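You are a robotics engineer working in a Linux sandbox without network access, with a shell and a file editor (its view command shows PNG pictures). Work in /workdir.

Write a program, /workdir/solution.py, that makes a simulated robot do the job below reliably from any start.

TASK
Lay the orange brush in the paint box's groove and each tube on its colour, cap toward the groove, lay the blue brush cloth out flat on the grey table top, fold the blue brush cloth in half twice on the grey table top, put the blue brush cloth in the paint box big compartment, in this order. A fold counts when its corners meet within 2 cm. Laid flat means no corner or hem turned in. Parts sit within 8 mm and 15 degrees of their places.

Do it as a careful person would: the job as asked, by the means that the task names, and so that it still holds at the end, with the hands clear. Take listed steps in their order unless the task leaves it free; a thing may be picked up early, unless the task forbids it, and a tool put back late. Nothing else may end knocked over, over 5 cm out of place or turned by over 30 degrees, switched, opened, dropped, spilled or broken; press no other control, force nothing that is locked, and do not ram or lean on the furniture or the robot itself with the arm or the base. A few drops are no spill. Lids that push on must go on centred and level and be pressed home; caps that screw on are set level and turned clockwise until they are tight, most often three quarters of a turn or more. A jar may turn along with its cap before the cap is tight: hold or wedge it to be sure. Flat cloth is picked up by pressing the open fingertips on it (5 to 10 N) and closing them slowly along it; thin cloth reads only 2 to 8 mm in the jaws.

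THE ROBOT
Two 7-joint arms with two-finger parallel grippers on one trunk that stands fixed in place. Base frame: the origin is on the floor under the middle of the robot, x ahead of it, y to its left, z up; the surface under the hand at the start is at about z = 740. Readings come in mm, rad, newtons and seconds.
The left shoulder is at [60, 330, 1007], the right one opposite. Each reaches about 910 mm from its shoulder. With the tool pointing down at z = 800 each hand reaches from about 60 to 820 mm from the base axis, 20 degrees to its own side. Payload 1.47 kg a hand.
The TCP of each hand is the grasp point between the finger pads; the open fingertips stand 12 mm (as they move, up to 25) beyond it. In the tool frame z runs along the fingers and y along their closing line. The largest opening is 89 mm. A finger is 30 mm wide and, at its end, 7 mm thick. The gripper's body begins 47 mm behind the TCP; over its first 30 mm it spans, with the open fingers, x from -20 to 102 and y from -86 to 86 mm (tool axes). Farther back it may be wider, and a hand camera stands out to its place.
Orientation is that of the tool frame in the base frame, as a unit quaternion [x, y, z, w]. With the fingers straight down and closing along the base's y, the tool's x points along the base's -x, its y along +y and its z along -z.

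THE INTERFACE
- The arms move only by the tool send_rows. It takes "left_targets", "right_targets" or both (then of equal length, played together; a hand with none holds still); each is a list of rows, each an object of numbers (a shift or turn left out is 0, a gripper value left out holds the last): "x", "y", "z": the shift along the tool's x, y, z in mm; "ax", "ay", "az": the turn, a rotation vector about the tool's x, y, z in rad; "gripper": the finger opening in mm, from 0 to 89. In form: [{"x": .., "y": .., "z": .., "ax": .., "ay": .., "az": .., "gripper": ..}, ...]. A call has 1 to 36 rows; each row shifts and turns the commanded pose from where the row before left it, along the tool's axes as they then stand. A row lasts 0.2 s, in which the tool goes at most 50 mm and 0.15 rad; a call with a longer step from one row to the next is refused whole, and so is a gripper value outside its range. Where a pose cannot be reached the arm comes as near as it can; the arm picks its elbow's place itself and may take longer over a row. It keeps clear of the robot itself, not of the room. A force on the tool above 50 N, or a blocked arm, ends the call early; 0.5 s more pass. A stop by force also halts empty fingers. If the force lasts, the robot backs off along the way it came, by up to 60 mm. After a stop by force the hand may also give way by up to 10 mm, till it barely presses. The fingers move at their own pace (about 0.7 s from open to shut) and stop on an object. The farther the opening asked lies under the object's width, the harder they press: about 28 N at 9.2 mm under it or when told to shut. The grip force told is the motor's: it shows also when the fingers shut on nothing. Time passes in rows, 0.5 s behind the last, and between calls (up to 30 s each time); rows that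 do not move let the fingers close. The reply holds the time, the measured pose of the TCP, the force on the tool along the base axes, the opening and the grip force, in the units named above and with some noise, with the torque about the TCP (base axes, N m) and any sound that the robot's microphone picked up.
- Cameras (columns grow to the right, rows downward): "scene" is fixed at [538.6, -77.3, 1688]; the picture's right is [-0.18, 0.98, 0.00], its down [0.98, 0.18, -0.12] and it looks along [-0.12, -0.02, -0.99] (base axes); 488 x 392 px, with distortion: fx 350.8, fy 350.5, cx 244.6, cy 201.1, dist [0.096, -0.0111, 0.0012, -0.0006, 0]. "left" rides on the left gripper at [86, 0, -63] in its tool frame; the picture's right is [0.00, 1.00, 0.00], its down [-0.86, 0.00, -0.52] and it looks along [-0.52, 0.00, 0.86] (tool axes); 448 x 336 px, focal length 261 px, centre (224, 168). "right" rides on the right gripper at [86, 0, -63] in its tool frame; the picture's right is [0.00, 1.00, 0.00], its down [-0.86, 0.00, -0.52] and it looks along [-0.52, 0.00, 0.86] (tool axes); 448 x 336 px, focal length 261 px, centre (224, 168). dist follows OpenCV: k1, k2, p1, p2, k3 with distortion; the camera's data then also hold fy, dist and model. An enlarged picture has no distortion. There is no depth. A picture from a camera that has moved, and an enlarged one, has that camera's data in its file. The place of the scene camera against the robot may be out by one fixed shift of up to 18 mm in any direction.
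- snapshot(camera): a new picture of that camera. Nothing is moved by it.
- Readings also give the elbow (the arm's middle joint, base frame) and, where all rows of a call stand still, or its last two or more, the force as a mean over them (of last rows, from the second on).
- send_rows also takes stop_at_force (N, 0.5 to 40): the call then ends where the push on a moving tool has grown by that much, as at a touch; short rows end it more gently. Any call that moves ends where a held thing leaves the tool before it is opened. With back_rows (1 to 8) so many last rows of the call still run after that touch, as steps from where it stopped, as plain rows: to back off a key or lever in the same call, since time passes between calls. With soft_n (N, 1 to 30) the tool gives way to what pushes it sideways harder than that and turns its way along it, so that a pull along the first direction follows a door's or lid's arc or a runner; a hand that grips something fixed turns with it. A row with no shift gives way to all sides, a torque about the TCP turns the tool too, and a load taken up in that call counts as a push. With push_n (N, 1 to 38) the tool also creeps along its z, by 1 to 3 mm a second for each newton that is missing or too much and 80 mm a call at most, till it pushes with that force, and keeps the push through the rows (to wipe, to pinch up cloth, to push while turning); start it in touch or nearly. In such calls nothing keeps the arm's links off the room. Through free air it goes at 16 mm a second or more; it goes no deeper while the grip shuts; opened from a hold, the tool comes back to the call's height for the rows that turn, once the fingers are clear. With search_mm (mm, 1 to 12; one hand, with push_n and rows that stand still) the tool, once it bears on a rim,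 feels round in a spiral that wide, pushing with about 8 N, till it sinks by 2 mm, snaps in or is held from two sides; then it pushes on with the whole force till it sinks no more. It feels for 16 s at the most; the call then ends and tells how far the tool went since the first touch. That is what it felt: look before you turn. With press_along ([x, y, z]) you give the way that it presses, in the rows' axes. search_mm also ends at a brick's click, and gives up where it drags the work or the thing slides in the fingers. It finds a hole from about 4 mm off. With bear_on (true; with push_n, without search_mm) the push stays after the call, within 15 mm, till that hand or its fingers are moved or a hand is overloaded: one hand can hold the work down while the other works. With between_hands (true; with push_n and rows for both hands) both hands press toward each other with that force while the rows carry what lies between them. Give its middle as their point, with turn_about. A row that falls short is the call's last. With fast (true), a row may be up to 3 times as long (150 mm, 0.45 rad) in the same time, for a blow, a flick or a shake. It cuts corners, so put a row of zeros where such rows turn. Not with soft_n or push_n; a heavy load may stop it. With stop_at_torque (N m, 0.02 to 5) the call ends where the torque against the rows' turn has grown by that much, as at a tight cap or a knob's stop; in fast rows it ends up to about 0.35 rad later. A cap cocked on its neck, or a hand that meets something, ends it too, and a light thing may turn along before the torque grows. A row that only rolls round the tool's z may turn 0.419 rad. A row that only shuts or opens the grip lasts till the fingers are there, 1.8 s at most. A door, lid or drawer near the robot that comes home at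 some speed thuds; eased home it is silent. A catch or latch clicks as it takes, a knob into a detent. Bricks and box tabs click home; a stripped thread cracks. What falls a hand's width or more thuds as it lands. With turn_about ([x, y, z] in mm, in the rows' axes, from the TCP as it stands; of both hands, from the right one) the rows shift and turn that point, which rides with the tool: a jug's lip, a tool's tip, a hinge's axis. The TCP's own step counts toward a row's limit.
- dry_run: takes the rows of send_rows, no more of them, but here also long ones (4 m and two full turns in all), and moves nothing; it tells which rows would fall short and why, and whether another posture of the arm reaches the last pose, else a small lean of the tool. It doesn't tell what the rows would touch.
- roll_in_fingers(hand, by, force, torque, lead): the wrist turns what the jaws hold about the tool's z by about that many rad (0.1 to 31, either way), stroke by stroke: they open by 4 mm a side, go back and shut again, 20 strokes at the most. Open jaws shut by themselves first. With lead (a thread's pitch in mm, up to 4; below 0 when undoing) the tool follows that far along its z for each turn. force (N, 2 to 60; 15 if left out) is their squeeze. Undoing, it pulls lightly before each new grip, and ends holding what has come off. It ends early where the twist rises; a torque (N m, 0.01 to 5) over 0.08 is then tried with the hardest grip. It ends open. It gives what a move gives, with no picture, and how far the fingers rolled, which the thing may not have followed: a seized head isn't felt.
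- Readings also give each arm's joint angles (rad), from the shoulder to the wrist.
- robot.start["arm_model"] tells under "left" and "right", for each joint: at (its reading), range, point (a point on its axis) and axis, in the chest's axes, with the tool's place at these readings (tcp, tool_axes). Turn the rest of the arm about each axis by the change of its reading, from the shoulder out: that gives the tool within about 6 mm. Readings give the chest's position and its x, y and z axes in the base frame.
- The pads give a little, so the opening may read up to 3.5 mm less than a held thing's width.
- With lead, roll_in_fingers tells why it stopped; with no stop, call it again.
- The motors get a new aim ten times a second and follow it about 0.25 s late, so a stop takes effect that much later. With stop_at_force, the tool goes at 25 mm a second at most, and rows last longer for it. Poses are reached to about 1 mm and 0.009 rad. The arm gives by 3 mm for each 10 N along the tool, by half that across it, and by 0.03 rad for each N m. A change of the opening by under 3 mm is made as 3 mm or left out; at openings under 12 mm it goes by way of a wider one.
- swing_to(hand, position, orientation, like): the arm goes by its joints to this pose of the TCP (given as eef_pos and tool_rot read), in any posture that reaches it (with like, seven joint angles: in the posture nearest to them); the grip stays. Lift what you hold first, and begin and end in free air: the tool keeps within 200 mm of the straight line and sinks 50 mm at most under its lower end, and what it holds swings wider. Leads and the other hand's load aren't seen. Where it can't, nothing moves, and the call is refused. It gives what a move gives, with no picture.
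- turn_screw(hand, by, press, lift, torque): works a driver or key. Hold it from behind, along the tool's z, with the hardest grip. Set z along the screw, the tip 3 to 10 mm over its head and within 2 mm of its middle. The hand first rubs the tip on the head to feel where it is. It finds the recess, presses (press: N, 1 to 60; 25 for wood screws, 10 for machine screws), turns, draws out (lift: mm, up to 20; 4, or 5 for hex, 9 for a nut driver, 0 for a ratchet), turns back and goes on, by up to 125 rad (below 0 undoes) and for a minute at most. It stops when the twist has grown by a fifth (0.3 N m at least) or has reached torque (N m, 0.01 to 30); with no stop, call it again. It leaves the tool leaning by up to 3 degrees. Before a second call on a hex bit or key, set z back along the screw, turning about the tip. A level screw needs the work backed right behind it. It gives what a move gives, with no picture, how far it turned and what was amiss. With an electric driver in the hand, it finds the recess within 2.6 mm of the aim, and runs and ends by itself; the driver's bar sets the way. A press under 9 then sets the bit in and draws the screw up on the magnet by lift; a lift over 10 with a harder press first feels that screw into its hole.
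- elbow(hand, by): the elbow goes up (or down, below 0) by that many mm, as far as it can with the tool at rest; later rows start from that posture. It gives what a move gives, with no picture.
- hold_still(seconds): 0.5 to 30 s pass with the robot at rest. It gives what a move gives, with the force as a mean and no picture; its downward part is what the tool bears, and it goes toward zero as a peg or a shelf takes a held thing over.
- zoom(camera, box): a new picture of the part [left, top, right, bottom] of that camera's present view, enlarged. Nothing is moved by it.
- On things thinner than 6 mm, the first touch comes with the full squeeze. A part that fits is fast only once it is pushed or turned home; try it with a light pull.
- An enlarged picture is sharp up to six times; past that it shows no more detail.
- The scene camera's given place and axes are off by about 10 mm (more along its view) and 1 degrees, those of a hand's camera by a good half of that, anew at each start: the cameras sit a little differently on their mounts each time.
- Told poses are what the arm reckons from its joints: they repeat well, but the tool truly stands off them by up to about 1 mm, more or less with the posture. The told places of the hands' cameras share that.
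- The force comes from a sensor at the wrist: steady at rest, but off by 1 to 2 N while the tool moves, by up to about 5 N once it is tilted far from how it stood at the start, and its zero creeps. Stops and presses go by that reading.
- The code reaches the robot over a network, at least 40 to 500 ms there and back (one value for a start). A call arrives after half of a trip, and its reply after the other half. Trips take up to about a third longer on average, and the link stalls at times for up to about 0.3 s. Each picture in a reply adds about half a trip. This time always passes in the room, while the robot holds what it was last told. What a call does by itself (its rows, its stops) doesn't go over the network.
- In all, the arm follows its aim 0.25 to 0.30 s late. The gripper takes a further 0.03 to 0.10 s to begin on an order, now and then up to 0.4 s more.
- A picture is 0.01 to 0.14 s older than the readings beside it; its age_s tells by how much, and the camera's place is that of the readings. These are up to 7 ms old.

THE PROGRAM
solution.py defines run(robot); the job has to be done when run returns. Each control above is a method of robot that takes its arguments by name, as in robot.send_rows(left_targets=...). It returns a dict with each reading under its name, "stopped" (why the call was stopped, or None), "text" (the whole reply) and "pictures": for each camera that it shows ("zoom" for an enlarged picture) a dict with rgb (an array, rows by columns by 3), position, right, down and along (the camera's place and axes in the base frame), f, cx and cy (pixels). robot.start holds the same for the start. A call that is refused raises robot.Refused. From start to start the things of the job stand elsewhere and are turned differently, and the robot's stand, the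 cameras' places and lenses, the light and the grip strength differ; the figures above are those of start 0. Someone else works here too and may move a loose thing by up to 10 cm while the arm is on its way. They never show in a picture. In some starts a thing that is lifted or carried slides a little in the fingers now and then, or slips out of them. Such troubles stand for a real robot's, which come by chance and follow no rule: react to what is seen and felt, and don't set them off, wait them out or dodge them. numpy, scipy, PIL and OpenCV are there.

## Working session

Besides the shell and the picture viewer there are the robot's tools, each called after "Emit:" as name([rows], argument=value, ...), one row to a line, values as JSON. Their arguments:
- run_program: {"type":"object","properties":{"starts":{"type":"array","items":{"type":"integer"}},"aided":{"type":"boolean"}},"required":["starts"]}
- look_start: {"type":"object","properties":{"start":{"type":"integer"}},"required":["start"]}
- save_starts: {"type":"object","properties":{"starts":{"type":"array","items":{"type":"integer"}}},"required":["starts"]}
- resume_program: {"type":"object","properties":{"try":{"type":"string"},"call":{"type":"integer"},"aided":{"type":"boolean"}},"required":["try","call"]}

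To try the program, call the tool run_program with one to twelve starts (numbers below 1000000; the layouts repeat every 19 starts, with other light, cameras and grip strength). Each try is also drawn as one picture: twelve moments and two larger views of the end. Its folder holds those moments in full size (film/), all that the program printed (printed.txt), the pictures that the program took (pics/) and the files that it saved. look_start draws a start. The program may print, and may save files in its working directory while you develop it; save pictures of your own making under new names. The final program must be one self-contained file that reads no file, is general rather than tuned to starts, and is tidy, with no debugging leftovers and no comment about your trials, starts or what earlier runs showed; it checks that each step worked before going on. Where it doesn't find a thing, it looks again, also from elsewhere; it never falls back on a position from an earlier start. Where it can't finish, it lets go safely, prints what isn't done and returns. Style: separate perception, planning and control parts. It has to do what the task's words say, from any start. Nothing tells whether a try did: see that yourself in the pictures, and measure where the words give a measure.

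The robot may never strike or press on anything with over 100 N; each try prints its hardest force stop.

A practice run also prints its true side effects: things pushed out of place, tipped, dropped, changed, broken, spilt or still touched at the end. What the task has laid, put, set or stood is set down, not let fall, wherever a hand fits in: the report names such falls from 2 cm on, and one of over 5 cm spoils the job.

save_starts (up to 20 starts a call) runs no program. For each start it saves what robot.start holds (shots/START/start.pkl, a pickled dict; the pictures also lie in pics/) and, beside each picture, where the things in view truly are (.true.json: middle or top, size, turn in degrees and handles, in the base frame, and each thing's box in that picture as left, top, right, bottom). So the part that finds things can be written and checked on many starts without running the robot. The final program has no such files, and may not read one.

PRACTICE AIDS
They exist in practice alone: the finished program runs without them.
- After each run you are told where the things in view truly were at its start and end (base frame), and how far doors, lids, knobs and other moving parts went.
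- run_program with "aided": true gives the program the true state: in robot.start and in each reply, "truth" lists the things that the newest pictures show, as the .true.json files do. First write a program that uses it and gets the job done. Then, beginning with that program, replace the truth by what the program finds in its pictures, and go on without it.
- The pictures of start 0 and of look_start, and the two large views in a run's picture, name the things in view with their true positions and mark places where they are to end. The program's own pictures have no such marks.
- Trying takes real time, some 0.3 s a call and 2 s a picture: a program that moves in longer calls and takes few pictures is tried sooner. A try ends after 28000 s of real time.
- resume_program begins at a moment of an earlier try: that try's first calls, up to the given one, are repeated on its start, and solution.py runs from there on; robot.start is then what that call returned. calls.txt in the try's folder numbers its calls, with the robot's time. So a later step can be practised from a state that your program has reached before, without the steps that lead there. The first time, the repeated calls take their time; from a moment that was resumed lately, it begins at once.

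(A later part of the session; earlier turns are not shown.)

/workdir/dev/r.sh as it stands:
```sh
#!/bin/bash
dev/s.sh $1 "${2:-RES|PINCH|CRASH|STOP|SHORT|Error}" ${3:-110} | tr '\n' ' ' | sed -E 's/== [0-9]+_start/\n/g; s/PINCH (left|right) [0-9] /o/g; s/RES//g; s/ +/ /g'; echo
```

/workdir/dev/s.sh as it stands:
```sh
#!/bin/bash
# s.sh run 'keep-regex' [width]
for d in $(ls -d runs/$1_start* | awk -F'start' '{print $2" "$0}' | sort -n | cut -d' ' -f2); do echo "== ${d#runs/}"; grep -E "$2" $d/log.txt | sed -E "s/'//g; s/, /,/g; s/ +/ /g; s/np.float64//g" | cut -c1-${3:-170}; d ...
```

Emit:
run_program(starts=[0,1,2,3,4,5,18,7,8,9,10,12], aided=true)

```text
start 0: the program ran to its end; ended at 211 s after 86 calls; force stops 0; side effects: none; picture: runs/028_start0/film.png
truly, at the start (base frame, mm): white small tube middle [548.0, 146.0, 754.0], turned -90.0 degrees; yellow small tube middle [444.0, 14.0, 754.0], turned 90.0 degrees; red small tube middle [548.0, 15.0, 754.0], turned 90.0 degrees; green small tube middle [444.0, 146.0, 754.0], turned -90.0 degrees; blue small tube middle [496.0, 14.0, 754.0], turned 90.0 degrees; black small tube middle [496.0, 146.0, 754.0], turned -90.0 degrees; blue brush cloth middle [714.0, 22.0, 747.0], its own corners [[559.0, 201.0, 751.0], [513.0, -79.0, 741.0], [867.0, -151.0, 741.0], [907.0, 149.0, 741.0]], 100% lying open; grey table top top [573.0, -370.0, 740.0], turned 90.0 degrees; paint box big compartment top [512.0, 80.0, 746.0], turned -90.0 degrees; canvas key middle [441.0, 319.0, 759.0], turned -180.0 degrees; canvas key middle [389.0, 319.0, 759.0], turned -180.0 degrees; paint box middle [438.0, 80.0, 753.0], turned -90.0 degrees; canvas key middle [493.0, 319.0, 759.0], turned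 -180.0 degrees; canvas key middle [337.0, 319.0, 759.0], turned -180.0 degrees; key rest middle [415.0, 355.0, 748.0], turned -90.0 degrees; canvas key middle [441.0, 399.0, 759.0], turned -180.0 degrees
truly, at the end (base frame, mm): white small tube middle [548.0, 146.0, 754.0], turned -90.0 degrees; yellow small tube middle [444.0, 14.0, 754.0], turned 90.0 degrees; red small tube middle [548.0, 15.0, 754.0], turned 90.0 degrees; green small tube middle [444.0, 146.0, 754.0], turned -90.0 degrees; blue small tube middle [496.0, 14.0, 754.0], turned 90.0 degrees; black small tube middle [496.0, 146.0, 754.0], turned -90.0 degrees; orange brush middle [589.0, 81.0, 752.0], turned -90.0 degrees; blue brush cloth middle [421.0, -234.0, 747.0], its own corners [[520.0, -267.0, 746.0], [517.0, -293.0, 741.0], [519.0, -296.0, 743.0], [513.0, -286.0, 744.0]], 27% lying open; grey table top top [573.0, -370.0, 740.0], turned 90.0 degrees; paint box big compartment top [512.0, 80.0, 746.0], turned -90.0 degrees; long stretcher bar middle [275.0, 660.0, 757.0], turned 90.0 degrees; canvas key middle [337.0, 399.0, 759.0], turned -180.0 degrees; canvas key middle [389.0, 399.0, 759.0], turned -180.0 degrees; canvas key middle [441.0, 399.0, 759.0], turned -180.0 degrees; canvas key middle [493.0, 399.0, 759.0], turned -180.0 degrees; key rest middle [415.0, 355.0, 748.0], turned -90.0 degrees

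start 1: the program ran to its end; ended at 218 s after 92 calls; force stops 0; side effects: none; picture: runs/028_start1/film.png
truly, at the start (base frame, mm): white small tube middle [548.0, 246.0, 754.0], turned -90.0 degrees; yellow small tube middle [444.0, 114.0, 754.0], turned 90.0 degrees; red small tube middle [548.0, 114.0, 754.0], turned 90.0 degrees; green small tube middle [444.0, 246.0, 754.0], turned -90.0 degrees; blue small tube middle [496.0, 114.0, 754.0], turned 90.0 degrees; black small tube middle [496.0, 246.0, 754.0], turned -90.0 degrees; orange brush middle [589.0, 180.0, 752.0], turned -90.0 degrees; blue brush cloth middle [754.0, 210.0, 745.0], its own corners [[567.0, 351.0, 741.0], [580.0, 63.0, 752.0], [932.0, 63.0, 741.0], [928.0, 365.0, 741.0]], 100% lying open; grey table top top [572.0, -270.0, 740.0], turned 90.0 degrees; paint box big compartment top [512.0, 180.0, 746.0], turned -90.0 degrees; canvas key middle [441.0, 419.0, 759.0], turned -180.0 degrees; canvas key middle [493.0, 419.0, 759.0], turned -180.0 degrees; canvas key middle [389.0, 419.0, 759.0], turned -180.0 degrees; key rest middle [415.0, 455.0, 748.0], turned -90.0 degrees; canvas key middle [337.0, 419.0, 759.0], turned -180.0 degrees; canvas key middle [441.0, 499.0, 759.0], turned 180.0 degrees
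truly, at the end (base frame, mm): white small tube middle [548.0, 246.0, 754.0], turned -90.0 degrees; yellow small tube middle [444.0, 114.0, 754.0], turned 90.0 degrees; red small tube middle [548.0, 114.0, 754.0], turned 90.0 degrees; green small tube middle [444.0, 246.0, 754.0], turned -90.0 degrees; blue small tube middle [496.0, 114.0, 754.0], turned 90.0 degrees; black small tube middle [496.0, 246.0, 754.0], turned -90.0 degrees; orange brush middle [589.0, 180.0, 752.0], turned -90.0 degrees; blue brush cloth middle [429.0, -135.0, 746.0], its own corners [[525.0, -178.0, 746.0], [514.0, -211.0, 741.0], [515.0, -214.0, 743.0], [514.0, -201.0, 744.0]], 28% lying open; grey table top top [572.0, -270.0, 740.0], turned 90.0 degrees; paint box big compartment top [512.0, 180.0, 746.0], turned -90.0 degrees; canvas key middle [337.0, 499.0, 759.0], turned 180.0 degrees; canvas key middle [389.0, 499.0, 759.0], turned 180.0 degrees; canvas key middle [441.0, 499.0, 759.0], turned 180.0 degrees; canvas key middle [337.0, 419.0, 759.0], turned -180.0 degrees; canvas key middle [389.0, 419.0, 759.0], turned -180.0 degrees; key rest middle [415.0, 455.0, 748.0], turned -90.0 degrees

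start 2: the program ran to its end; ended at 209 s after 91 calls; force stops 0; side effects: none; picture: runs/028_start2/film.png
truly, at the start (base frame, mm): white small tube middle [548.0, 246.0, 754.0], turned -90.0 degrees; yellow small tube middle [444.0, 114.0, 754.0], turned 90.0 degrees; red small tube middle [548.0, 114.0, 754.0], turned 90.0 degrees; green small tube middle [444.0, 246.0, 754.0], turned -90.0 degrees; blue small tube middle [496.0, 114.0, 754.0], turned 90.0 degrees; black small tube middle [496.0, 246.0, 754.0], turned -90.0 degrees; orange brush middle [589.0, 180.0, 752.0], turned -90.0 degrees; blue brush cloth middle [725.0, 129.0, 746.0], its own corners [[531.0, 264.0, 764.0], [553.0, -23.0, 741.0], [915.0, -2.0, 741.0], [882.0, 299.0, 741.0]], 100% lying open; grey table top top [573.0, -270.0, 740.0], turned 90.0 degrees; paint box big compartment top [512.0, 180.0, 746.0], turned -90.0 degrees; canvas key middle [389.0, 419.0, 759.0], turned -180.0 degrees; canvas key middle [441.0, 419.0, 759.0], turned -180.0 degrees; canvas key middle [337.0, 419.0, 759.0], turned -180.0 degrees; canvas key middle [493.0, 419.0, 759.0], turned -180.0 degrees; key rest middle [415.0, 455.0, 748.0], turned -90.0 degrees; canvas key middle [389.0, 499.0, 759.0], turned 180.0 degrees
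truly, at the end (base frame, mm): white small tube middle [548.0, 246.0, 754.0], turned -90.0 degrees; yellow small tube middle [444.0, 114.0, 754.0], turned 90.0 degrees; red small tube middle [548.0, 114.0, 754.0], turned 90.0 degrees; green small tube middle [444.0, 246.0, 754.0], turned -90.0 degrees; blue small tube middle [496.0, 114.0, 754.0], turned 90.0 degrees; black small tube middle [496.0, 246.0, 754.0], turned -90.0 degrees; orange brush middle [589.0, 180.0, 752.0], turned -90.0 degrees; blue brush cloth middle [424.0, -155.0, 746.0], its own corners [[515.0, -206.0, 744.0], [509.0, -238.0, 741.0], [507.0, -239.0, 742.0], [496.0, -226.0, 745.0]], 28% lying open; grey table top top [573.0, -270.0, 740.0], turned 90.0 degrees; paint box big compartment top [512.0, 180.0, 746.0], turned -90.0 degrees; canvas key middle [337.0, 499.0, 759.0], turned 180.0 degrees; canvas key middle [389.0, 499.0, 759.0], turned 180.0 degrees; canvas key middle [441.0, 499.0, 759.0], turned 180.0 degrees; canvas key middle [337.0, 419.0, 759.0], turned -180.0 degrees; canvas key middle [389.0, 419.0, 759.0], turned -180.0 degrees; key rest middle [415.0, 455.0, 748.0], turned -90.0 degrees

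start 3: the program ran to its end; ended at 216 s after 83 calls; force stops 0; side effects: none; picture: runs/028_start3/film.png
truly, at the start (base frame, mm): white small tube middle [548.0, 296.0, 754.0], turned -90.0 degrees; yellow small tube middle [444.0, 164.0, 754.0], turned 90.0 degrees; red small tube middle [548.0, 164.0, 754.0], turned 90.0 degrees; green small tube middle [444.0, 296.0, 754.0], turned -90.0 degrees; blue small tube middle [496.0, 164.0, 754.0], turned 90.0 degrees; black small tube middle [496.0, 296.0, 754.0], turned -90.0 degrees; orange brush middle [589.0, 230.0, 752.0], turned -90.0 degrees; blue brush cloth middle [763.0, 214.0, 745.0], its own corners [[576.0, 348.0, 747.0], [597.0, 60.0, 741.0], [928.0, 82.0, 741.0], [923.0, 381.0, 741.0]], 99% lying open; grey table top top [573.0, -220.0, 740.0], turned 90.0 degrees; paint box big compartment top [512.0, 230.0, 746.0], turned -90.0 degrees; paint box middle [438.0, 230.0, 753.0], turned -90.0 degrees; canvas key middle [389.0, 469.0, 759.0], turned -180.0 degrees; canvas key middle [337.0, 469.0, 759.0], turned -180.0 degrees; canvas key middle [441.0, 469.0, 759.0], turned -180.0 degrees; canvas key middle [493.0, 469.0, 759.0], turned -180.0 degrees; key rest middle [415.0, 505.0, 748.0], turned -90.0 degrees
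truly, at the end (base frame, mm): white small tube middle [548.0, 296.0, 754.0], turned -90.0 degrees; yellow small tube middle [444.0, 164.0, 754.0], turned 90.0 degrees; red small tube middle [548.0, 164.0, 754.0], turned 90.0 degrees; green small tube middle [444.0, 296.0, 754.0], turned -90.0 degrees; blue small tube middle [496.0, 164.0, 754.0], turned 90.0 degrees; black small tube middle [496.0, 296.0, 754.0], turned -90.0 degrees; orange brush middle [589.0, 230.0, 752.0], turned -90.0 degrees; blue brush cloth middle [442.0, -72.0, 748.0], its own corners [[533.0, -115.0, 748.0], [537.0, -137.0, 741.0], [539.0, -137.0, 743.0], [526.0, -128.0, 746.0]], 27% lying open; grey table top top [573.0, -220.0, 740.0], turned 90.0 degrees; paint box big compartment top [512.0, 230.0, 746.0], turned -90.0 degrees; canvas key middle [337.0, 549.0, 759.0], turned 180.0 degrees; canvas key middle [389.0, 549.0, 759.0], turned 180.0 degrees; canvas key middle [337.0, 469.0, 759.0], turned -180.0 degrees; canvas key middle [389.0, 469.0, 759.0], turned -180.0 degrees; canvas key middle [441.0, 549.0, 759.0], turned 180.0 degrees; key rest middle [415.0, 505.0, 748.0], turned -90.0 degrees

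start 4: the program ran to its end; ended at 207 s after 91 calls; force stops 0; side effects: none; picture: runs/028_start4/film.png
truly, at the start (base frame, mm): white small tube middle [548.0, 246.0, 754.0], turned -90.0 degrees; yellow small tube middle [444.0, 114.0, 754.0], turned 90.0 degrees; red small tube middle [548.0, 115.0, 754.0], turned 90.0 degrees; green small tube middle [444.0, 246.0, 754.0], turned -90.0 degrees; blue small tube middle [496.0, 114.0, 754.0], turned 90.0 degrees; black small tube middle [496.0, 246.0, 754.0], turned -90.0 degrees; blue brush cloth middle [736.0, 174.0, 746.0], its own corners [[571.0, 346.0, 761.0], [543.0, 53.0, 766.0], [896.0, 6.0, 741.0], [926.0, 307.0, 741.0]], 100% lying open; grey table top top [573.0, -270.0, 740.0], turned 90.0 degrees; paint box big compartment top [512.0, 180.0, 746.0], turned -90.0 degrees; canvas key middle [493.0, 419.0, 759.0], turned -180.0 degrees; canvas key middle [441.0, 419.0, 759.0], turned -180.0 degrees; paint box middle [438.0, 180.0, 753.0], turned -90.0 degrees; canvas key middle [493.0, 499.0, 759.0], turned -180.0 degrees; key rest middle [415.0, 455.0, 748.0], turned -90.0 degrees; canvas key middle [441.0, 499.0, 759.0], turned -180.0 degrees; canvas key middle [337.0, 419.0, 759.0], turned -180.0 degrees
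truly, at the end (base frame, mm): white small tube middle [548.0, 246.0, 754.0], turned -90.0 degrees; yellow small tube middle [444.0, 114.0, 754.0], turned 90.0 degrees; red small tube middle [548.0, 115.0, 754.0], turned 90.0 degrees; green small tube middle [444.0, 246.0, 754.0], turned -90.0 degrees; blue small tube middle [496.0, 114.0, 754.0], turned 90.0 degrees; black small tube middle [496.0, 246.0, 754.0], turned -90.0 degrees; orange brush middle [589.0, 181.0, 752.0], turned -90.0 degrees; blue brush cloth middle [425.0, -136.0, 751.0], its own corners [[511.0, -169.0, 754.0], [505.0, -212.0, 741.0], [506.0, -216.0, 743.0], [511.0, -202.0, 750.0]], 26% lying open; grey table top top [573.0, -270.0, 740.0], turned 90.0 degrees; paint box big compartment top [512.0, 180.0, 746.0], turned -90.0 degrees; canvas key middle [337.0, 419.0, 759.0], turned -180.0 degrees; canvas key middle [389.0, 419.0, 759.0], turned -180.0 degrees; key rest middle [415.0, 455.0, 748.0], turned -90.0 degrees; canvas key middle [441.0, 419.0, 759.0], turned -180.0 degrees; canvas key middle [493.0, 419.0, 759.0], turned -180.0 degrees

start 5: the program ran to its end; ended at 195 s after 90 calls; force stops 0; side effects: none; picture: runs/028_start5/film.png
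truly, at the start (base frame, mm): white small tube middle [548.0, 246.0, 754.0], turned -90.0 degrees; yellow small tube middle [444.0, 114.0, 754.0], turned 90.0 degrees; red small tube middle [548.0, 114.0, 754.0], turned 90.0 degrees; green small tube middle [444.0, 246.0, 754.0], turned -90.0 degrees; blue small tube middle [496.0, 114.0, 754.0], turned 90.0 degrees; black small tube middle [496.0, 246.0, 754.0], turned -90.0 degrees; orange brush middle [589.0, 180.0, 752.0], turned -90.0 degrees; blue brush cloth middle [746.0, 185.0, 745.0], its own corners [[542.0, 306.0, 762.0], [589.0, 16.0, 757.0], [943.0, 65.0, 741.0], [894.0, 364.0, 741.0]], 100% lying open; grey table top top [572.0, -270.0, 740.0], turned 90.0 degrees; paint box big compartment top [512.0, 180.0, 746.0], turned -90.0 degrees; canvas key middle [389.0, 419.0, 759.0], turned -180.0 degrees; paint box middle [438.0, 180.0, 753.0], turned -90.0 degrees; canvas key middle [337.0, 419.0, 759.0], turned -180.0 degrees; canvas key middle [441.0, 419.0, 759.0], turned -180.0 degrees; canvas key middle [493.0, 419.0, 759.0], turned -180.0 degrees; key rest middle [415.0, 455.0, 748.0], turned -90.0 degrees
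truly, at the end (base frame, mm): white small tube middle [548.0, 246.0, 754.0], turned -90.0 degrees; yellow small tube middle [444.0, 114.0, 754.0], turned 90.0 degrees; red small tube middle [548.0, 114.0, 754.0], turned 90.0 degrees; green small tube middle [444.0, 246.0, 754.0], turned -90.0 degrees; blue small tube middle [496.0, 114.0, 754.0], turned 90.0 degrees; black small tube middle [496.0, 246.0, 754.0], turned -90.0 degrees; orange brush middle [589.0, 180.0, 752.0], turned -90.0 degrees; blue brush cloth middle [425.0, -132.0, 748.0], its own corners [[518.0, -149.0, 747.0], [514.0, -207.0, 741.0], [516.0, -206.0, 742.0], [516.0, -189.0, 744.0]], 28% lying open; grey table top top [572.0, -270.0, 740.0], turned 90.0 degrees; paint box big compartment top [512.0, 180.0, 746.0], turned -90.0 degrees; canvas key middle [337.0, 499.0, 759.0], turned 180.0 degrees; canvas key middle [389.0, 499.0, 759.0], turned 180.0 degrees; canvas key middle [441.0, 499.0, 759.0], turned 180.0 degrees; canvas key middle [337.0, 419.0, 759.0], turned -180.0 degrees; canvas key middle [389.0, 419.0, 759.0], turned -180.0 degrees; key rest middle [415.0, 455.0, 748.0], turned -90.0 degrees

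start 18: the program ran to its end; ended at 206 s after 85 calls; force stops 0; side effects: none; picture: runs/028_start18/film.png
truly, at the start (base frame, mm): white small tube middle [548.0, 196.0, 754.0], turned -90.0 degrees; yellow small tube middle [444.0, 64.0, 754.0], turned 90.0 degrees; red small tube middle [548.0, 65.0, 754.0], turned 90.0 degrees; green small tube middle [444.0, 196.0, 754.0], turned -90.0 degrees; blue small tube middle [496.0, 64.0, 754.0], turned 90.0 degrees; black small tube middle [496.0, 196.0, 754.0], turned -90.0 degrees; blue brush cloth middle [724.0, 151.0, 747.0], its own corners [[533.0, 292.0, 759.0], [552.0, 1.0, 768.0], [908.0, 12.0, 741.0], [888.0, 314.0, 741.0]], 100% lying open; grey table top top [573.0, -320.0, 740.0], turned 90.0 degrees; paint box big compartment top [512.0, 130.0, 746.0], turned -90.0 degrees; paint box middle [438.0, 130.0, 753.0], turned -90.0 degrees; canvas key middle [441.0, 369.0, 759.0], turned -180.0 degrees; canvas key middle [389.0, 369.0, 759.0], turned -180.0 degrees; canvas key middle [493.0, 369.0, 759.0], turned -180.0 degrees; canvas key middle [337.0, 369.0, 759.0], turned -180.0 degrees; key rest middle [415.0, 405.0, 748.0], turned -90.0 degrees; canvas key middle [441.0, 449.0, 759.0], turned -180.0 degrees
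truly, at the end (base frame, mm): white small tube middle [548.0, 196.0, 754.0], turned -90.0 degrees; yellow small tube middle [444.0, 64.0, 754.0], turned 90.0 degrees; red small tube middle [548.0, 65.0, 754.0], turned 90.0 degrees; green small tube middle [444.0, 196.0, 754.0], turned -90.0 degrees; blue small tube middle [496.0, 64.0, 754.0], turned 90.0 degrees; black small tube middle [496.0, 196.0, 754.0], turned -90.0 degrees; orange brush middle [589.0, 131.0, 752.0], turned -90.0 degrees; blue brush cloth middle [425.0, -179.0, 746.0], its own corners [[521.0, -222.0, 746.0], [507.0, -256.0, 741.0], [510.0, -257.0, 743.0], [511.0, -244.0, 746.0]], 28% lying open; grey table top top [573.0, -320.0, 740.0], turned 90.0 degrees; paint box big compartment top [512.0, 130.0, 746.0], turned -90.0 degrees; canvas key middle [337.0, 449.0, 759.0], turned -180.0 degrees; canvas key middle [389.0, 449.0, 759.0], turned -180.0 degrees; canvas key middle [441.0, 449.0, 759.0], turned -180.0 degrees; long stretcher bar middle [275.0, 710.0, 757.0], turned 90.0 degrees; canvas key middle [337.0, 369.0, 759.0], turned -180.0 degrees; key rest middle [415.0, 405.0, 748.0], turned -90.0 degrees

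start 7: the program ran to its end; ended at 196 s after 90 calls; force stops 0; side effects: none; picture: runs/028_start7/film.png
truly, at the start (base frame, mm): white small tube middle [548.0, 246.0, 754.0], turned -90.0 degrees; yellow small tube middle [444.0, 114.0, 754.0], turned 90.0 degrees; red small tube middle [548.0, 114.0, 754.0], turned 90.0 degrees; green small tube middle [444.0, 246.0, 754.0], turned -90.0 degrees; blue small tube middle [496.0, 114.0, 754.0], turned 90.0 degrees; black small tube middle [496.0, 246.0, 754.0], turned -90.0 degrees; orange brush middle [589.0, 180.0, 752.0], turned -90.0 degrees; blue brush cloth middle [762.0, 202.0, 745.0], its own corners [[553.0, 308.0, 766.0], [617.0, 20.0, 754.0], [949.0, 104.0, 762.0], [902.0, 383.0, 741.0]], 98% lying open; grey table top top [572.0, -270.0, 740.0], turned 90.0 degrees; paint box big compartment top [512.0, 180.0, 746.0], turned -90.0 degrees; paint box middle [438.0, 180.0, 753.0], turned -90.0 degrees; canvas key middle [389.0, 419.0, 759.0], turned -180.0 degrees; canvas key middle [441.0, 419.0, 759.0], turned -180.0 degrees; canvas key middle [337.0, 419.0, 759.0], turned -180.0 degrees; canvas key middle [493.0, 419.0, 759.0], turned -180.0 degrees; key rest middle [415.0, 455.0, 748.0], turned -90.0 degrees
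truly, at the end (base frame, mm): white small tube middle [548.0, 246.0, 754.0], turned -90.0 degrees; yellow small tube middle [444.0, 114.0, 754.0], turned 90.0 degrees; red small tube middle [548.0, 114.0, 754.0], turned 90.0 degrees; green small tube middle [444.0, 246.0, 754.0], turned -90.0 degrees; blue small tube middle [496.0, 114.0, 754.0], turned 90.0 degrees; black small tube middle [496.0, 246.0, 754.0], turned -90.0 degrees; orange brush middle [589.0, 180.0, 752.0], turned -90.0 degrees; blue brush cloth middle [419.0, -147.0, 746.0], its own corners [[500.0, -210.0, 745.0], [498.0, -234.0, 741.0], [494.0, -236.0, 743.0], [485.0, -225.0, 745.0]], 27% lying open; grey table top top [572.0, -270.0, 740.0], turned 90.0 degrees; paint box big compartment top [512.0, 180.0, 746.0], turned -90.0 degrees; canvas key middle [337.0, 499.0, 759.0], turned 180.0 degrees; canvas key middle [389.0, 499.0, 759.0], turned 180.0 degrees; canvas key middle [441.0, 499.0, 759.0], turned 180.0 degrees; canvas key middle [337.0, 419.0, 759.0], turned -180.0 degrees; canvas key middle [389.0, 419.0, 759.0], turned -180.0 degrees; key rest middle [415.0, 455.0, 748.0], turned -90.0 degrees

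start 8: the program ran to its end; ended at 192 s after 88 calls; force stops 0; side effects: none; picture: runs/028_start8/film.png
truly, at the start (base frame, mm): white small tube middle [548.0, 296.0, 754.0], turned -90.0 degrees; yellow small tube middle [444.0, 164.0, 754.0], turned 90.0 degrees; red small tube middle [548.0, 165.0, 754.0], turned 90.0 degrees; green small tube middle [444.0, 296.0, 754.0], turned -90.0 degrees; blue small tube middle [496.0, 164.0, 754.0], turned 90.0 degrees; black small tube middle [496.0, 296.0, 754.0], turned -90.0 degrees; orange brush middle [589.0, 231.0, 752.0], turned -90.0 degrees; blue brush cloth middle [721.0, 164.0, 746.0], its own corners [[532.0, 304.0, 771.0], [544.0, 17.0, 741.0], [907.0, 26.0, 741.0], [884.0, 328.0, 741.0]], 100% lying open; grey table top top [573.0, -220.0, 740.0], turned 90.0 degrees; paint box big compartment top [512.0, 230.0, 746.0], turned -90.0 degrees; canvas key middle [493.0, 469.0, 759.0], turned -180.0 degrees; canvas key middle [441.0, 469.0, 759.0], turned -180.0 degrees; canvas key middle [389.0, 469.0, 759.0], turned -180.0 degrees; canvas key middle [493.0, 549.0, 759.0], turned -180.0 degrees; key rest middle [415.0, 505.0, 748.0], turned -90.0 degrees; canvas key middle [441.0, 549.0, 759.0], turned -180.0 degrees
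truly, at the end (base frame, mm): white small tube middle [548.0, 296.0, 754.0], turned -90.0 degrees; yellow small tube middle [444.0, 164.0, 754.0], turned 90.0 degrees; red small tube middle [548.0, 165.0, 754.0], turned 90.0 degrees; green small tube middle [444.0, 296.0, 754.0], turned -90.0 degrees; blue small tube middle [496.0, 164.0, 754.0], turned 90.0 degrees; black small tube middle [496.0, 296.0, 754.0], turned -90.0 degrees; orange brush middle [589.0, 231.0, 752.0], turned -90.0 degrees; blue brush cloth middle [438.0, -64.0, 750.0], its own corners [[530.0, -99.0, 758.0], [528.0, -125.0, 741.0], [533.0, -126.0, 743.0], [521.0, -129.0, 749.0]], 25% lying open; grey table top top [573.0, -220.0, 740.0], turned 90.0 degrees; paint box big compartment top [512.0, 230.0, 746.0], turned -90.0 degrees; canvas key middle [337.0, 549.0, 759.0], turned -180.0 degrees; canvas key middle [389.0, 549.0, 759.0], turned -180.0 degrees; canvas key middle [337.0, 469.0, 759.0], turned -180.0 degrees; canvas key middle [389.0, 469.0, 759.0], turned -180.0 degrees; canvas key middle [441.0, 549.0, 759.0], turned -180.0 degrees; key rest middle [415.0, 505.0, 748.0], turned -90.0 degrees

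start 9: the program ran to its end; ended at 220 s after 87 calls; force stops 0; side effects: none; picture: runs/028_start9/film.png
truly, at the start (base frame, mm): white small tube middle [548.0, 246.0, 754.0], turned -90.0 degrees; yellow small tube middle [444.0, 114.0, 754.0], turned 90.0 degrees; red small tube middle [548.0, 114.0, 754.0], turned 90.0 degrees; green small tube middle [444.0, 246.0, 754.0], turned -90.0 degrees; blue small tube middle [496.0, 114.0, 754.0], turned 90.0 degrees; black small tube middle [496.0, 246.0, 754.0], turned -90.0 degrees; blue brush cloth middle [726.0, 150.0, 746.0], its own corners [[528.0, 278.0, 756.0], [560.0, -7.0, 741.0], [920.0, 25.0, 741.0], [879.0, 324.0, 741.0]], 100% lying open; grey table top top [573.0, -270.0, 740.0], turned 90.0 degrees; paint box big compartment top [512.0, 180.0, 746.0], turned -90.0 degrees; canvas key middle [493.0, 419.0, 759.0], turned -180.0 degrees; canvas key middle [441.0, 419.0, 759.0], turned -180.0 degrees; paint box middle [438.0, 180.0, 753.0], turned -90.0 degrees; canvas key middle [389.0, 419.0, 759.0], turned -180.0 degrees; key rest middle [415.0, 455.0, 748.0], turned -90.0 degrees; canvas key middle [493.0, 499.0, 759.0], turned 180.0 degrees; canvas key middle [441.0, 499.0, 759.0], turned 180.0 degrees
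truly, at the end (base frame, mm): white small tube middle [548.0, 246.0, 754.0], turned -90.0 degrees; yellow small tube middle [444.0, 114.0, 754.0], turned 90.0 degrees; red small tube middle [548.0, 114.0, 754.0], turned 90.0 degrees; green small tube middle [444.0, 246.0, 754.0], turned -90.0 degrees; blue small tube middle [496.0, 114.0, 754.0], turned 90.0 degrees; black small tube middle [496.0, 246.0, 754.0], turned -90.0 degrees; orange brush middle [589.0, 180.0, 752.0], turned -90.0 degrees; blue brush cloth middle [440.0, -150.0, 753.0], its own corners [[487.0, -157.0, 741.0], [481.0, -288.0, 741.0], [513.0, -183.0, 742.0], [511.0, -187.0, 741.0]], 29% lying open; grey table top top [573.0, -270.0, 740.0], turned 90.0 degrees; paint box big compartment top [512.0, 180.0, 746.0], turned -90.0 degrees; canvas key middle [337.0, 499.0, 759.0], turned 180.0 degrees; canvas key middle [389.0, 499.0, 759.0], turned 180.0 degrees; canvas key middle [441.0, 499.0, 759.0], turned 180.0 degrees; canvas key middle [337.0, 419.0, 759.0], turned -180.0 degrees; canvas key middle [389.0, 419.0, 759.0], turned -180.0 degrees; key rest middle [415.0, 455.0, 748.0], turned -90.0 degrees

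start 10: the program ran to its end; ended at 205 s after 84 calls; force stops 0; side effects: none; picture: runs/028_start10/film.png
truly, at the start (base frame, mm): white small tube middle [548.0, 246.0, 754.0], turned -90.0 degrees; yellow small tube middle [444.0, 114.0, 754.0], turned 90.0 degrees; red small tube middle [548.0, 115.0, 754.0], turned 90.0 degrees; green small tube middle [444.0, 246.0, 754.0], turned -90.0 degrees; blue small tube middle [496.0, 114.0, 754.0], turned 90.0 degrees; black small tube middle [496.0, 246.0, 754.0], turned -90.0 degrees; orange brush middle [589.0, 181.0, 752.0], turned -90.0 degrees; blue brush cloth middle [764.0, 137.0, 744.0], its own corners [[617.0, 311.0, 760.0], [573.0, 25.0, 748.0], [930.0, -21.0, 741.0], [922.0, 274.0, 741.0]], 94% lying open; grey table top top [573.0, -270.0, 740.0], turned 90.0 degrees; paint box big compartment top [512.0, 180.0, 746.0], turned -90.0 degrees; canvas key middle [493.0, 419.0, 759.0], turned -180.0 degrees; canvas key middle [493.0, 499.0, 759.0], turned -180.0 degrees; canvas key middle [389.0, 419.0, 759.0], turned -180.0 degrees; key rest middle [415.0, 455.0, 748.0], turned -90.0 degrees; paint box middle [438.0, 180.0, 753.0], turned -90.0 degrees; canvas key middle [337.0, 419.0, 759.0], turned -180.0 degrees
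truly, at the end (base frame, mm): white small tube middle [548.0, 246.0, 754.0], turned -90.0 degrees; yellow small tube middle [444.0, 114.0, 754.0], turned 90.0 degrees; red small tube middle [548.0, 115.0, 754.0], turned 90.0 degrees; green small tube middle [444.0, 246.0, 754.0], turned -90.0 degrees; blue small tube middle [496.0, 114.0, 754.0], turned 90.0 degrees; black small tube middle [496.0, 246.0, 754.0], turned -90.0 degrees; orange brush middle [589.0, 181.0, 752.0], turned -90.0 degrees; blue brush cloth middle [433.0, -177.0, 754.0], its own corners [[363.0, -177.0, 741.0], [474.0, -334.0, 741.0], [525.0, -173.0, 742.0], [538.0, -131.0, 741.0]], 32% lying open; grey table top top [573.0, -270.0, 740.0], turned 90.0 degrees; paint box big compartment top [512.0, 180.0, 746.0], turned -90.0 degrees; canvas key middle [337.0, 499.0, 759.0], turned -180.0 degrees; canvas key middle [337.0, 419.0, 759.0], turned -180.0 degrees; canvas key middle [389.0, 419.0, 759.0], turned -180.0 degrees; key rest middle [415.0, 455.0, 748.0], turned -90.0 degrees; canvas key middle [441.0, 419.0, 759.0], turned -180.0 degrees; canvas key middle [493.0, 419.0, 759.0], turned -180.0 degrees

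start 12: the program ran to its end; ended at 206 s after 86 calls; force stops 0; side effects: none; picture: runs/028_start12/film.png
truly, at the start (base frame, mm): white small tube middle [548.0, 246.0, 754.0], turned -90.0 degrees; yellow small tube middle [444.0, 114.0, 754.0], turned 90.0 degrees; red small tube middle [548.0, 115.0, 754.0], turned 90.0 degrees; green small tube middle [444.0, 246.0, 754.0], turned -90.0 degrees; blue small tube middle [496.0, 114.0, 754.0], turned 90.0 degrees; black small tube middle [496.0, 246.0, 754.0], turned -90.0 degrees; blue brush cloth middle [730.0, 127.0, 746.0], its own corners [[560.0, 292.0, 754.0], [538.0, 4.0, 741.0], [897.0, -32.0, 741.0], [912.0, 270.0, 741.0]], 100% lying open; grey table top top [573.0, -270.0, 740.0], turned 90.0 degrees; paint box big compartment top [512.0, 180.0, 746.0], turned -90.0 degrees; canvas key middle [389.0, 419.0, 759.0], turned -180.0 degrees; canvas key middle [337.0, 419.0, 759.0], turned -180.0 degrees; paint box middle [438.0, 180.0, 753.0], turned -90.0 degrees; canvas key middle [441.0, 419.0, 759.0], turned -180.0 degrees; canvas key middle [493.0, 419.0, 759.0], turned -180.0 degrees; key rest middle [415.0, 455.0, 748.0], turned -90.0 degrees; canvas key middle [389.0, 499.0, 759.0], turned -180.0 degrees
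truly, at the end (base frame, mm): white small tube middle [548.0, 246.0, 754.0], turned -90.0 degrees; yellow small tube middle [444.0, 114.0, 754.0], turned 90.0 degrees; red small tube middle [548.0, 115.0, 754.0], turned 90.0 degrees; green small tube middle [444.0, 246.0, 754.0], turned -90.0 degrees; blue small tube middle [496.0, 114.0, 754.0], turned 90.0 degrees; black small tube middle [496.0, 246.0, 754.0], turned -90.0 degrees; orange brush middle [589.0, 181.0, 752.0], turned -90.0 degrees; blue brush cloth middle [438.0, -160.0, 752.0], its own corners [[405.0, -186.0, 741.0], [541.0, -263.0, 741.0], [534.0, -142.0, 743.0], [531.0, -142.0, 741.0]], 36% lying open; grey table top top [573.0, -270.0, 740.0], turned 90.0 degrees; paint box big compartment top [512.0, 180.0, 746.0], turned -90.0 degrees; canvas key middle [337.0, 499.0, 759.0], turned -180.0 degrees; canvas key middle [389.0, 499.0, 759.0], turned -180.0 degrees; canvas key middle [441.0, 499.0, 759.0], turned -180.0 degrees; canvas key middle [337.0, 419.0, 759.0], turned -180.0 degrees; canvas key middle [389.0, 419.0, 759.0], turned -180.0 degrees; key rest middle [415.0, 455.0, 748.0], turned -90.0 degrees
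```

```bash
cd /workdir && dev/r.sh 028 'RES|PINCH|CRASH|STOP|Error' | sed -E 's/\(70,12,12,[^)]*\)//; s/\(24,48,7\)//; s/len \[[0-9,]*\]//g'; grep -c SHORT runs/028*/log.txt | cut -d/ -f2- | tr '\n' ' ' | sed 's/028_start//g; s/.log.txt//g'; python dev/cv.py 028 'right_see_cloth-overview-*fold2' -1 6 120 115 1.0
```

```text
0 o2.8 o2.4 f1  -4,-2,2 2,-2,2  o6.0 o5.6 f2 (90,52,0.6) 3,5,4 4,-4,-3 6,-6,-1 max 12  o6.8 o6.8 spine  -3,-26,-5 -1,-29,-3 -7,-19,-2 max 29  
1 o2.6 o2.6 f1  -2,-3,2 1,-2,2  o6.4 o5.1 f2 (90,52,0.9) 3,5,2 1,-4,-3 3,-6,-1 max 11  o10.9 o10.9 spine  -11,-33,-5 -10,-36,-3 -11,-23,-2 max 37  
2 o2.5 o2.5 f1  -3,-4,2 -1,-4,1  o11.2 o11.5 f2 (90,60,0.6) 0,7,7 11,-2,-3 9,-6,-2 max 18  o11.5 o11.5 spine  -6,-32,-3 -8,-33,-2 -19,-20,1 max 34  
3 o2.7 o2.7 f1  -3,-2,2 2,0,2  o6.5 o5.7 f2 (90,60,0.9) 2,6,1 8,-13,-4 10,-12,-2 max 21  o7.6 o7.6 spine  4,-22,-7 6,-22,-5 -7,-13,-2 max 23  
4 o2.4 o2.4 f1  -4,-3,2 1,-4,2  o3.6 o3.6 f2 (90,68,0.6) -2,37,5 -3,-9,-23 -1,-12,-21 max 55  o12.0 o12.0 spine  -6,-43,-13 -5,-47,-11 0,-33,-4 max 49  
5 o2.3 o2.3 f1  -5,-1,2 2,0,2  o4.0 o3.6 f2 (90,68,0.9) 7,41,1 3,2,-3 5,2,-1 max 42  o13.1 o13.1 spine  -4,-58,-6 -2,-57,-5 -2,-40,-3 max 58  
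7 o2.3 o2.3 f1  -1,-6,2 -1,-2,1  o6.5 o6.5 f2 (75,60,0.3) 1,6,5 6,-7,-4 5,-10,-3 max 18  o6.5 o5.7 spine  -2,-24,-4 -6,-26,-2 -15,-15,0 max 27  
8 o2.4 o2.4 f1  -1,-4,2 2,-3,2  o5.5 o5.3 f2 (75,64,0.75) 5,25,8 9,3,-9 12,0,-7 max 30  o7.7 o7.3 spine  -2,-26,-17 3,-27,-15 -9,-30,-9 max 33  
9 o2.5 o2.5 f1  -2,-4,2 2,-3,2  o2.1 m2 (85,44,9,{drag: 1.2,clear: 35}) -61,124,0 12,-43,0 3,1,1 max 182  o7.6 o4.8 spine  -6,-131,0 26,-26,1 24,-30,0 max 131  
10 o3.0 o3.0 f1  -5,-2,2 2,0,2  o1.9 m2 (95,50,9,{drag: 1.1,clear: 35}) -121,98,0 -33,-83,0 6,-8,2 max 201  o14.1 o12.6 spine  111,-157,0 162,4,1 175,46,0 max 213  
12 o2.6 o2.6 f1  -2,-5,2 2,-5,2  o1.9 m2 (80,50,9,{drag: 1.5,clear: 35}) -105,97,0 5,-89,0 2,0,2 max 216  o4.8 o4.8 spine  136,-77,0 129,44,2 126,44,0 max 156  
18 o2.4 o2.4 f1  -4,-2,2 3,-2,2  o6.4 o5.9 f2 (75,56,0.6) 4,9,4 -2,-5,-7 1,-7,-5 max 19  o11.7 o11.7 spine  -14,-34,-5 -11,-35,-3 -10,-22,0 max 37  
0:4 1:5 10:2 12:5 18:1 2:5 3:2 4:3 5:5 7:5 8:5 9:2 
```

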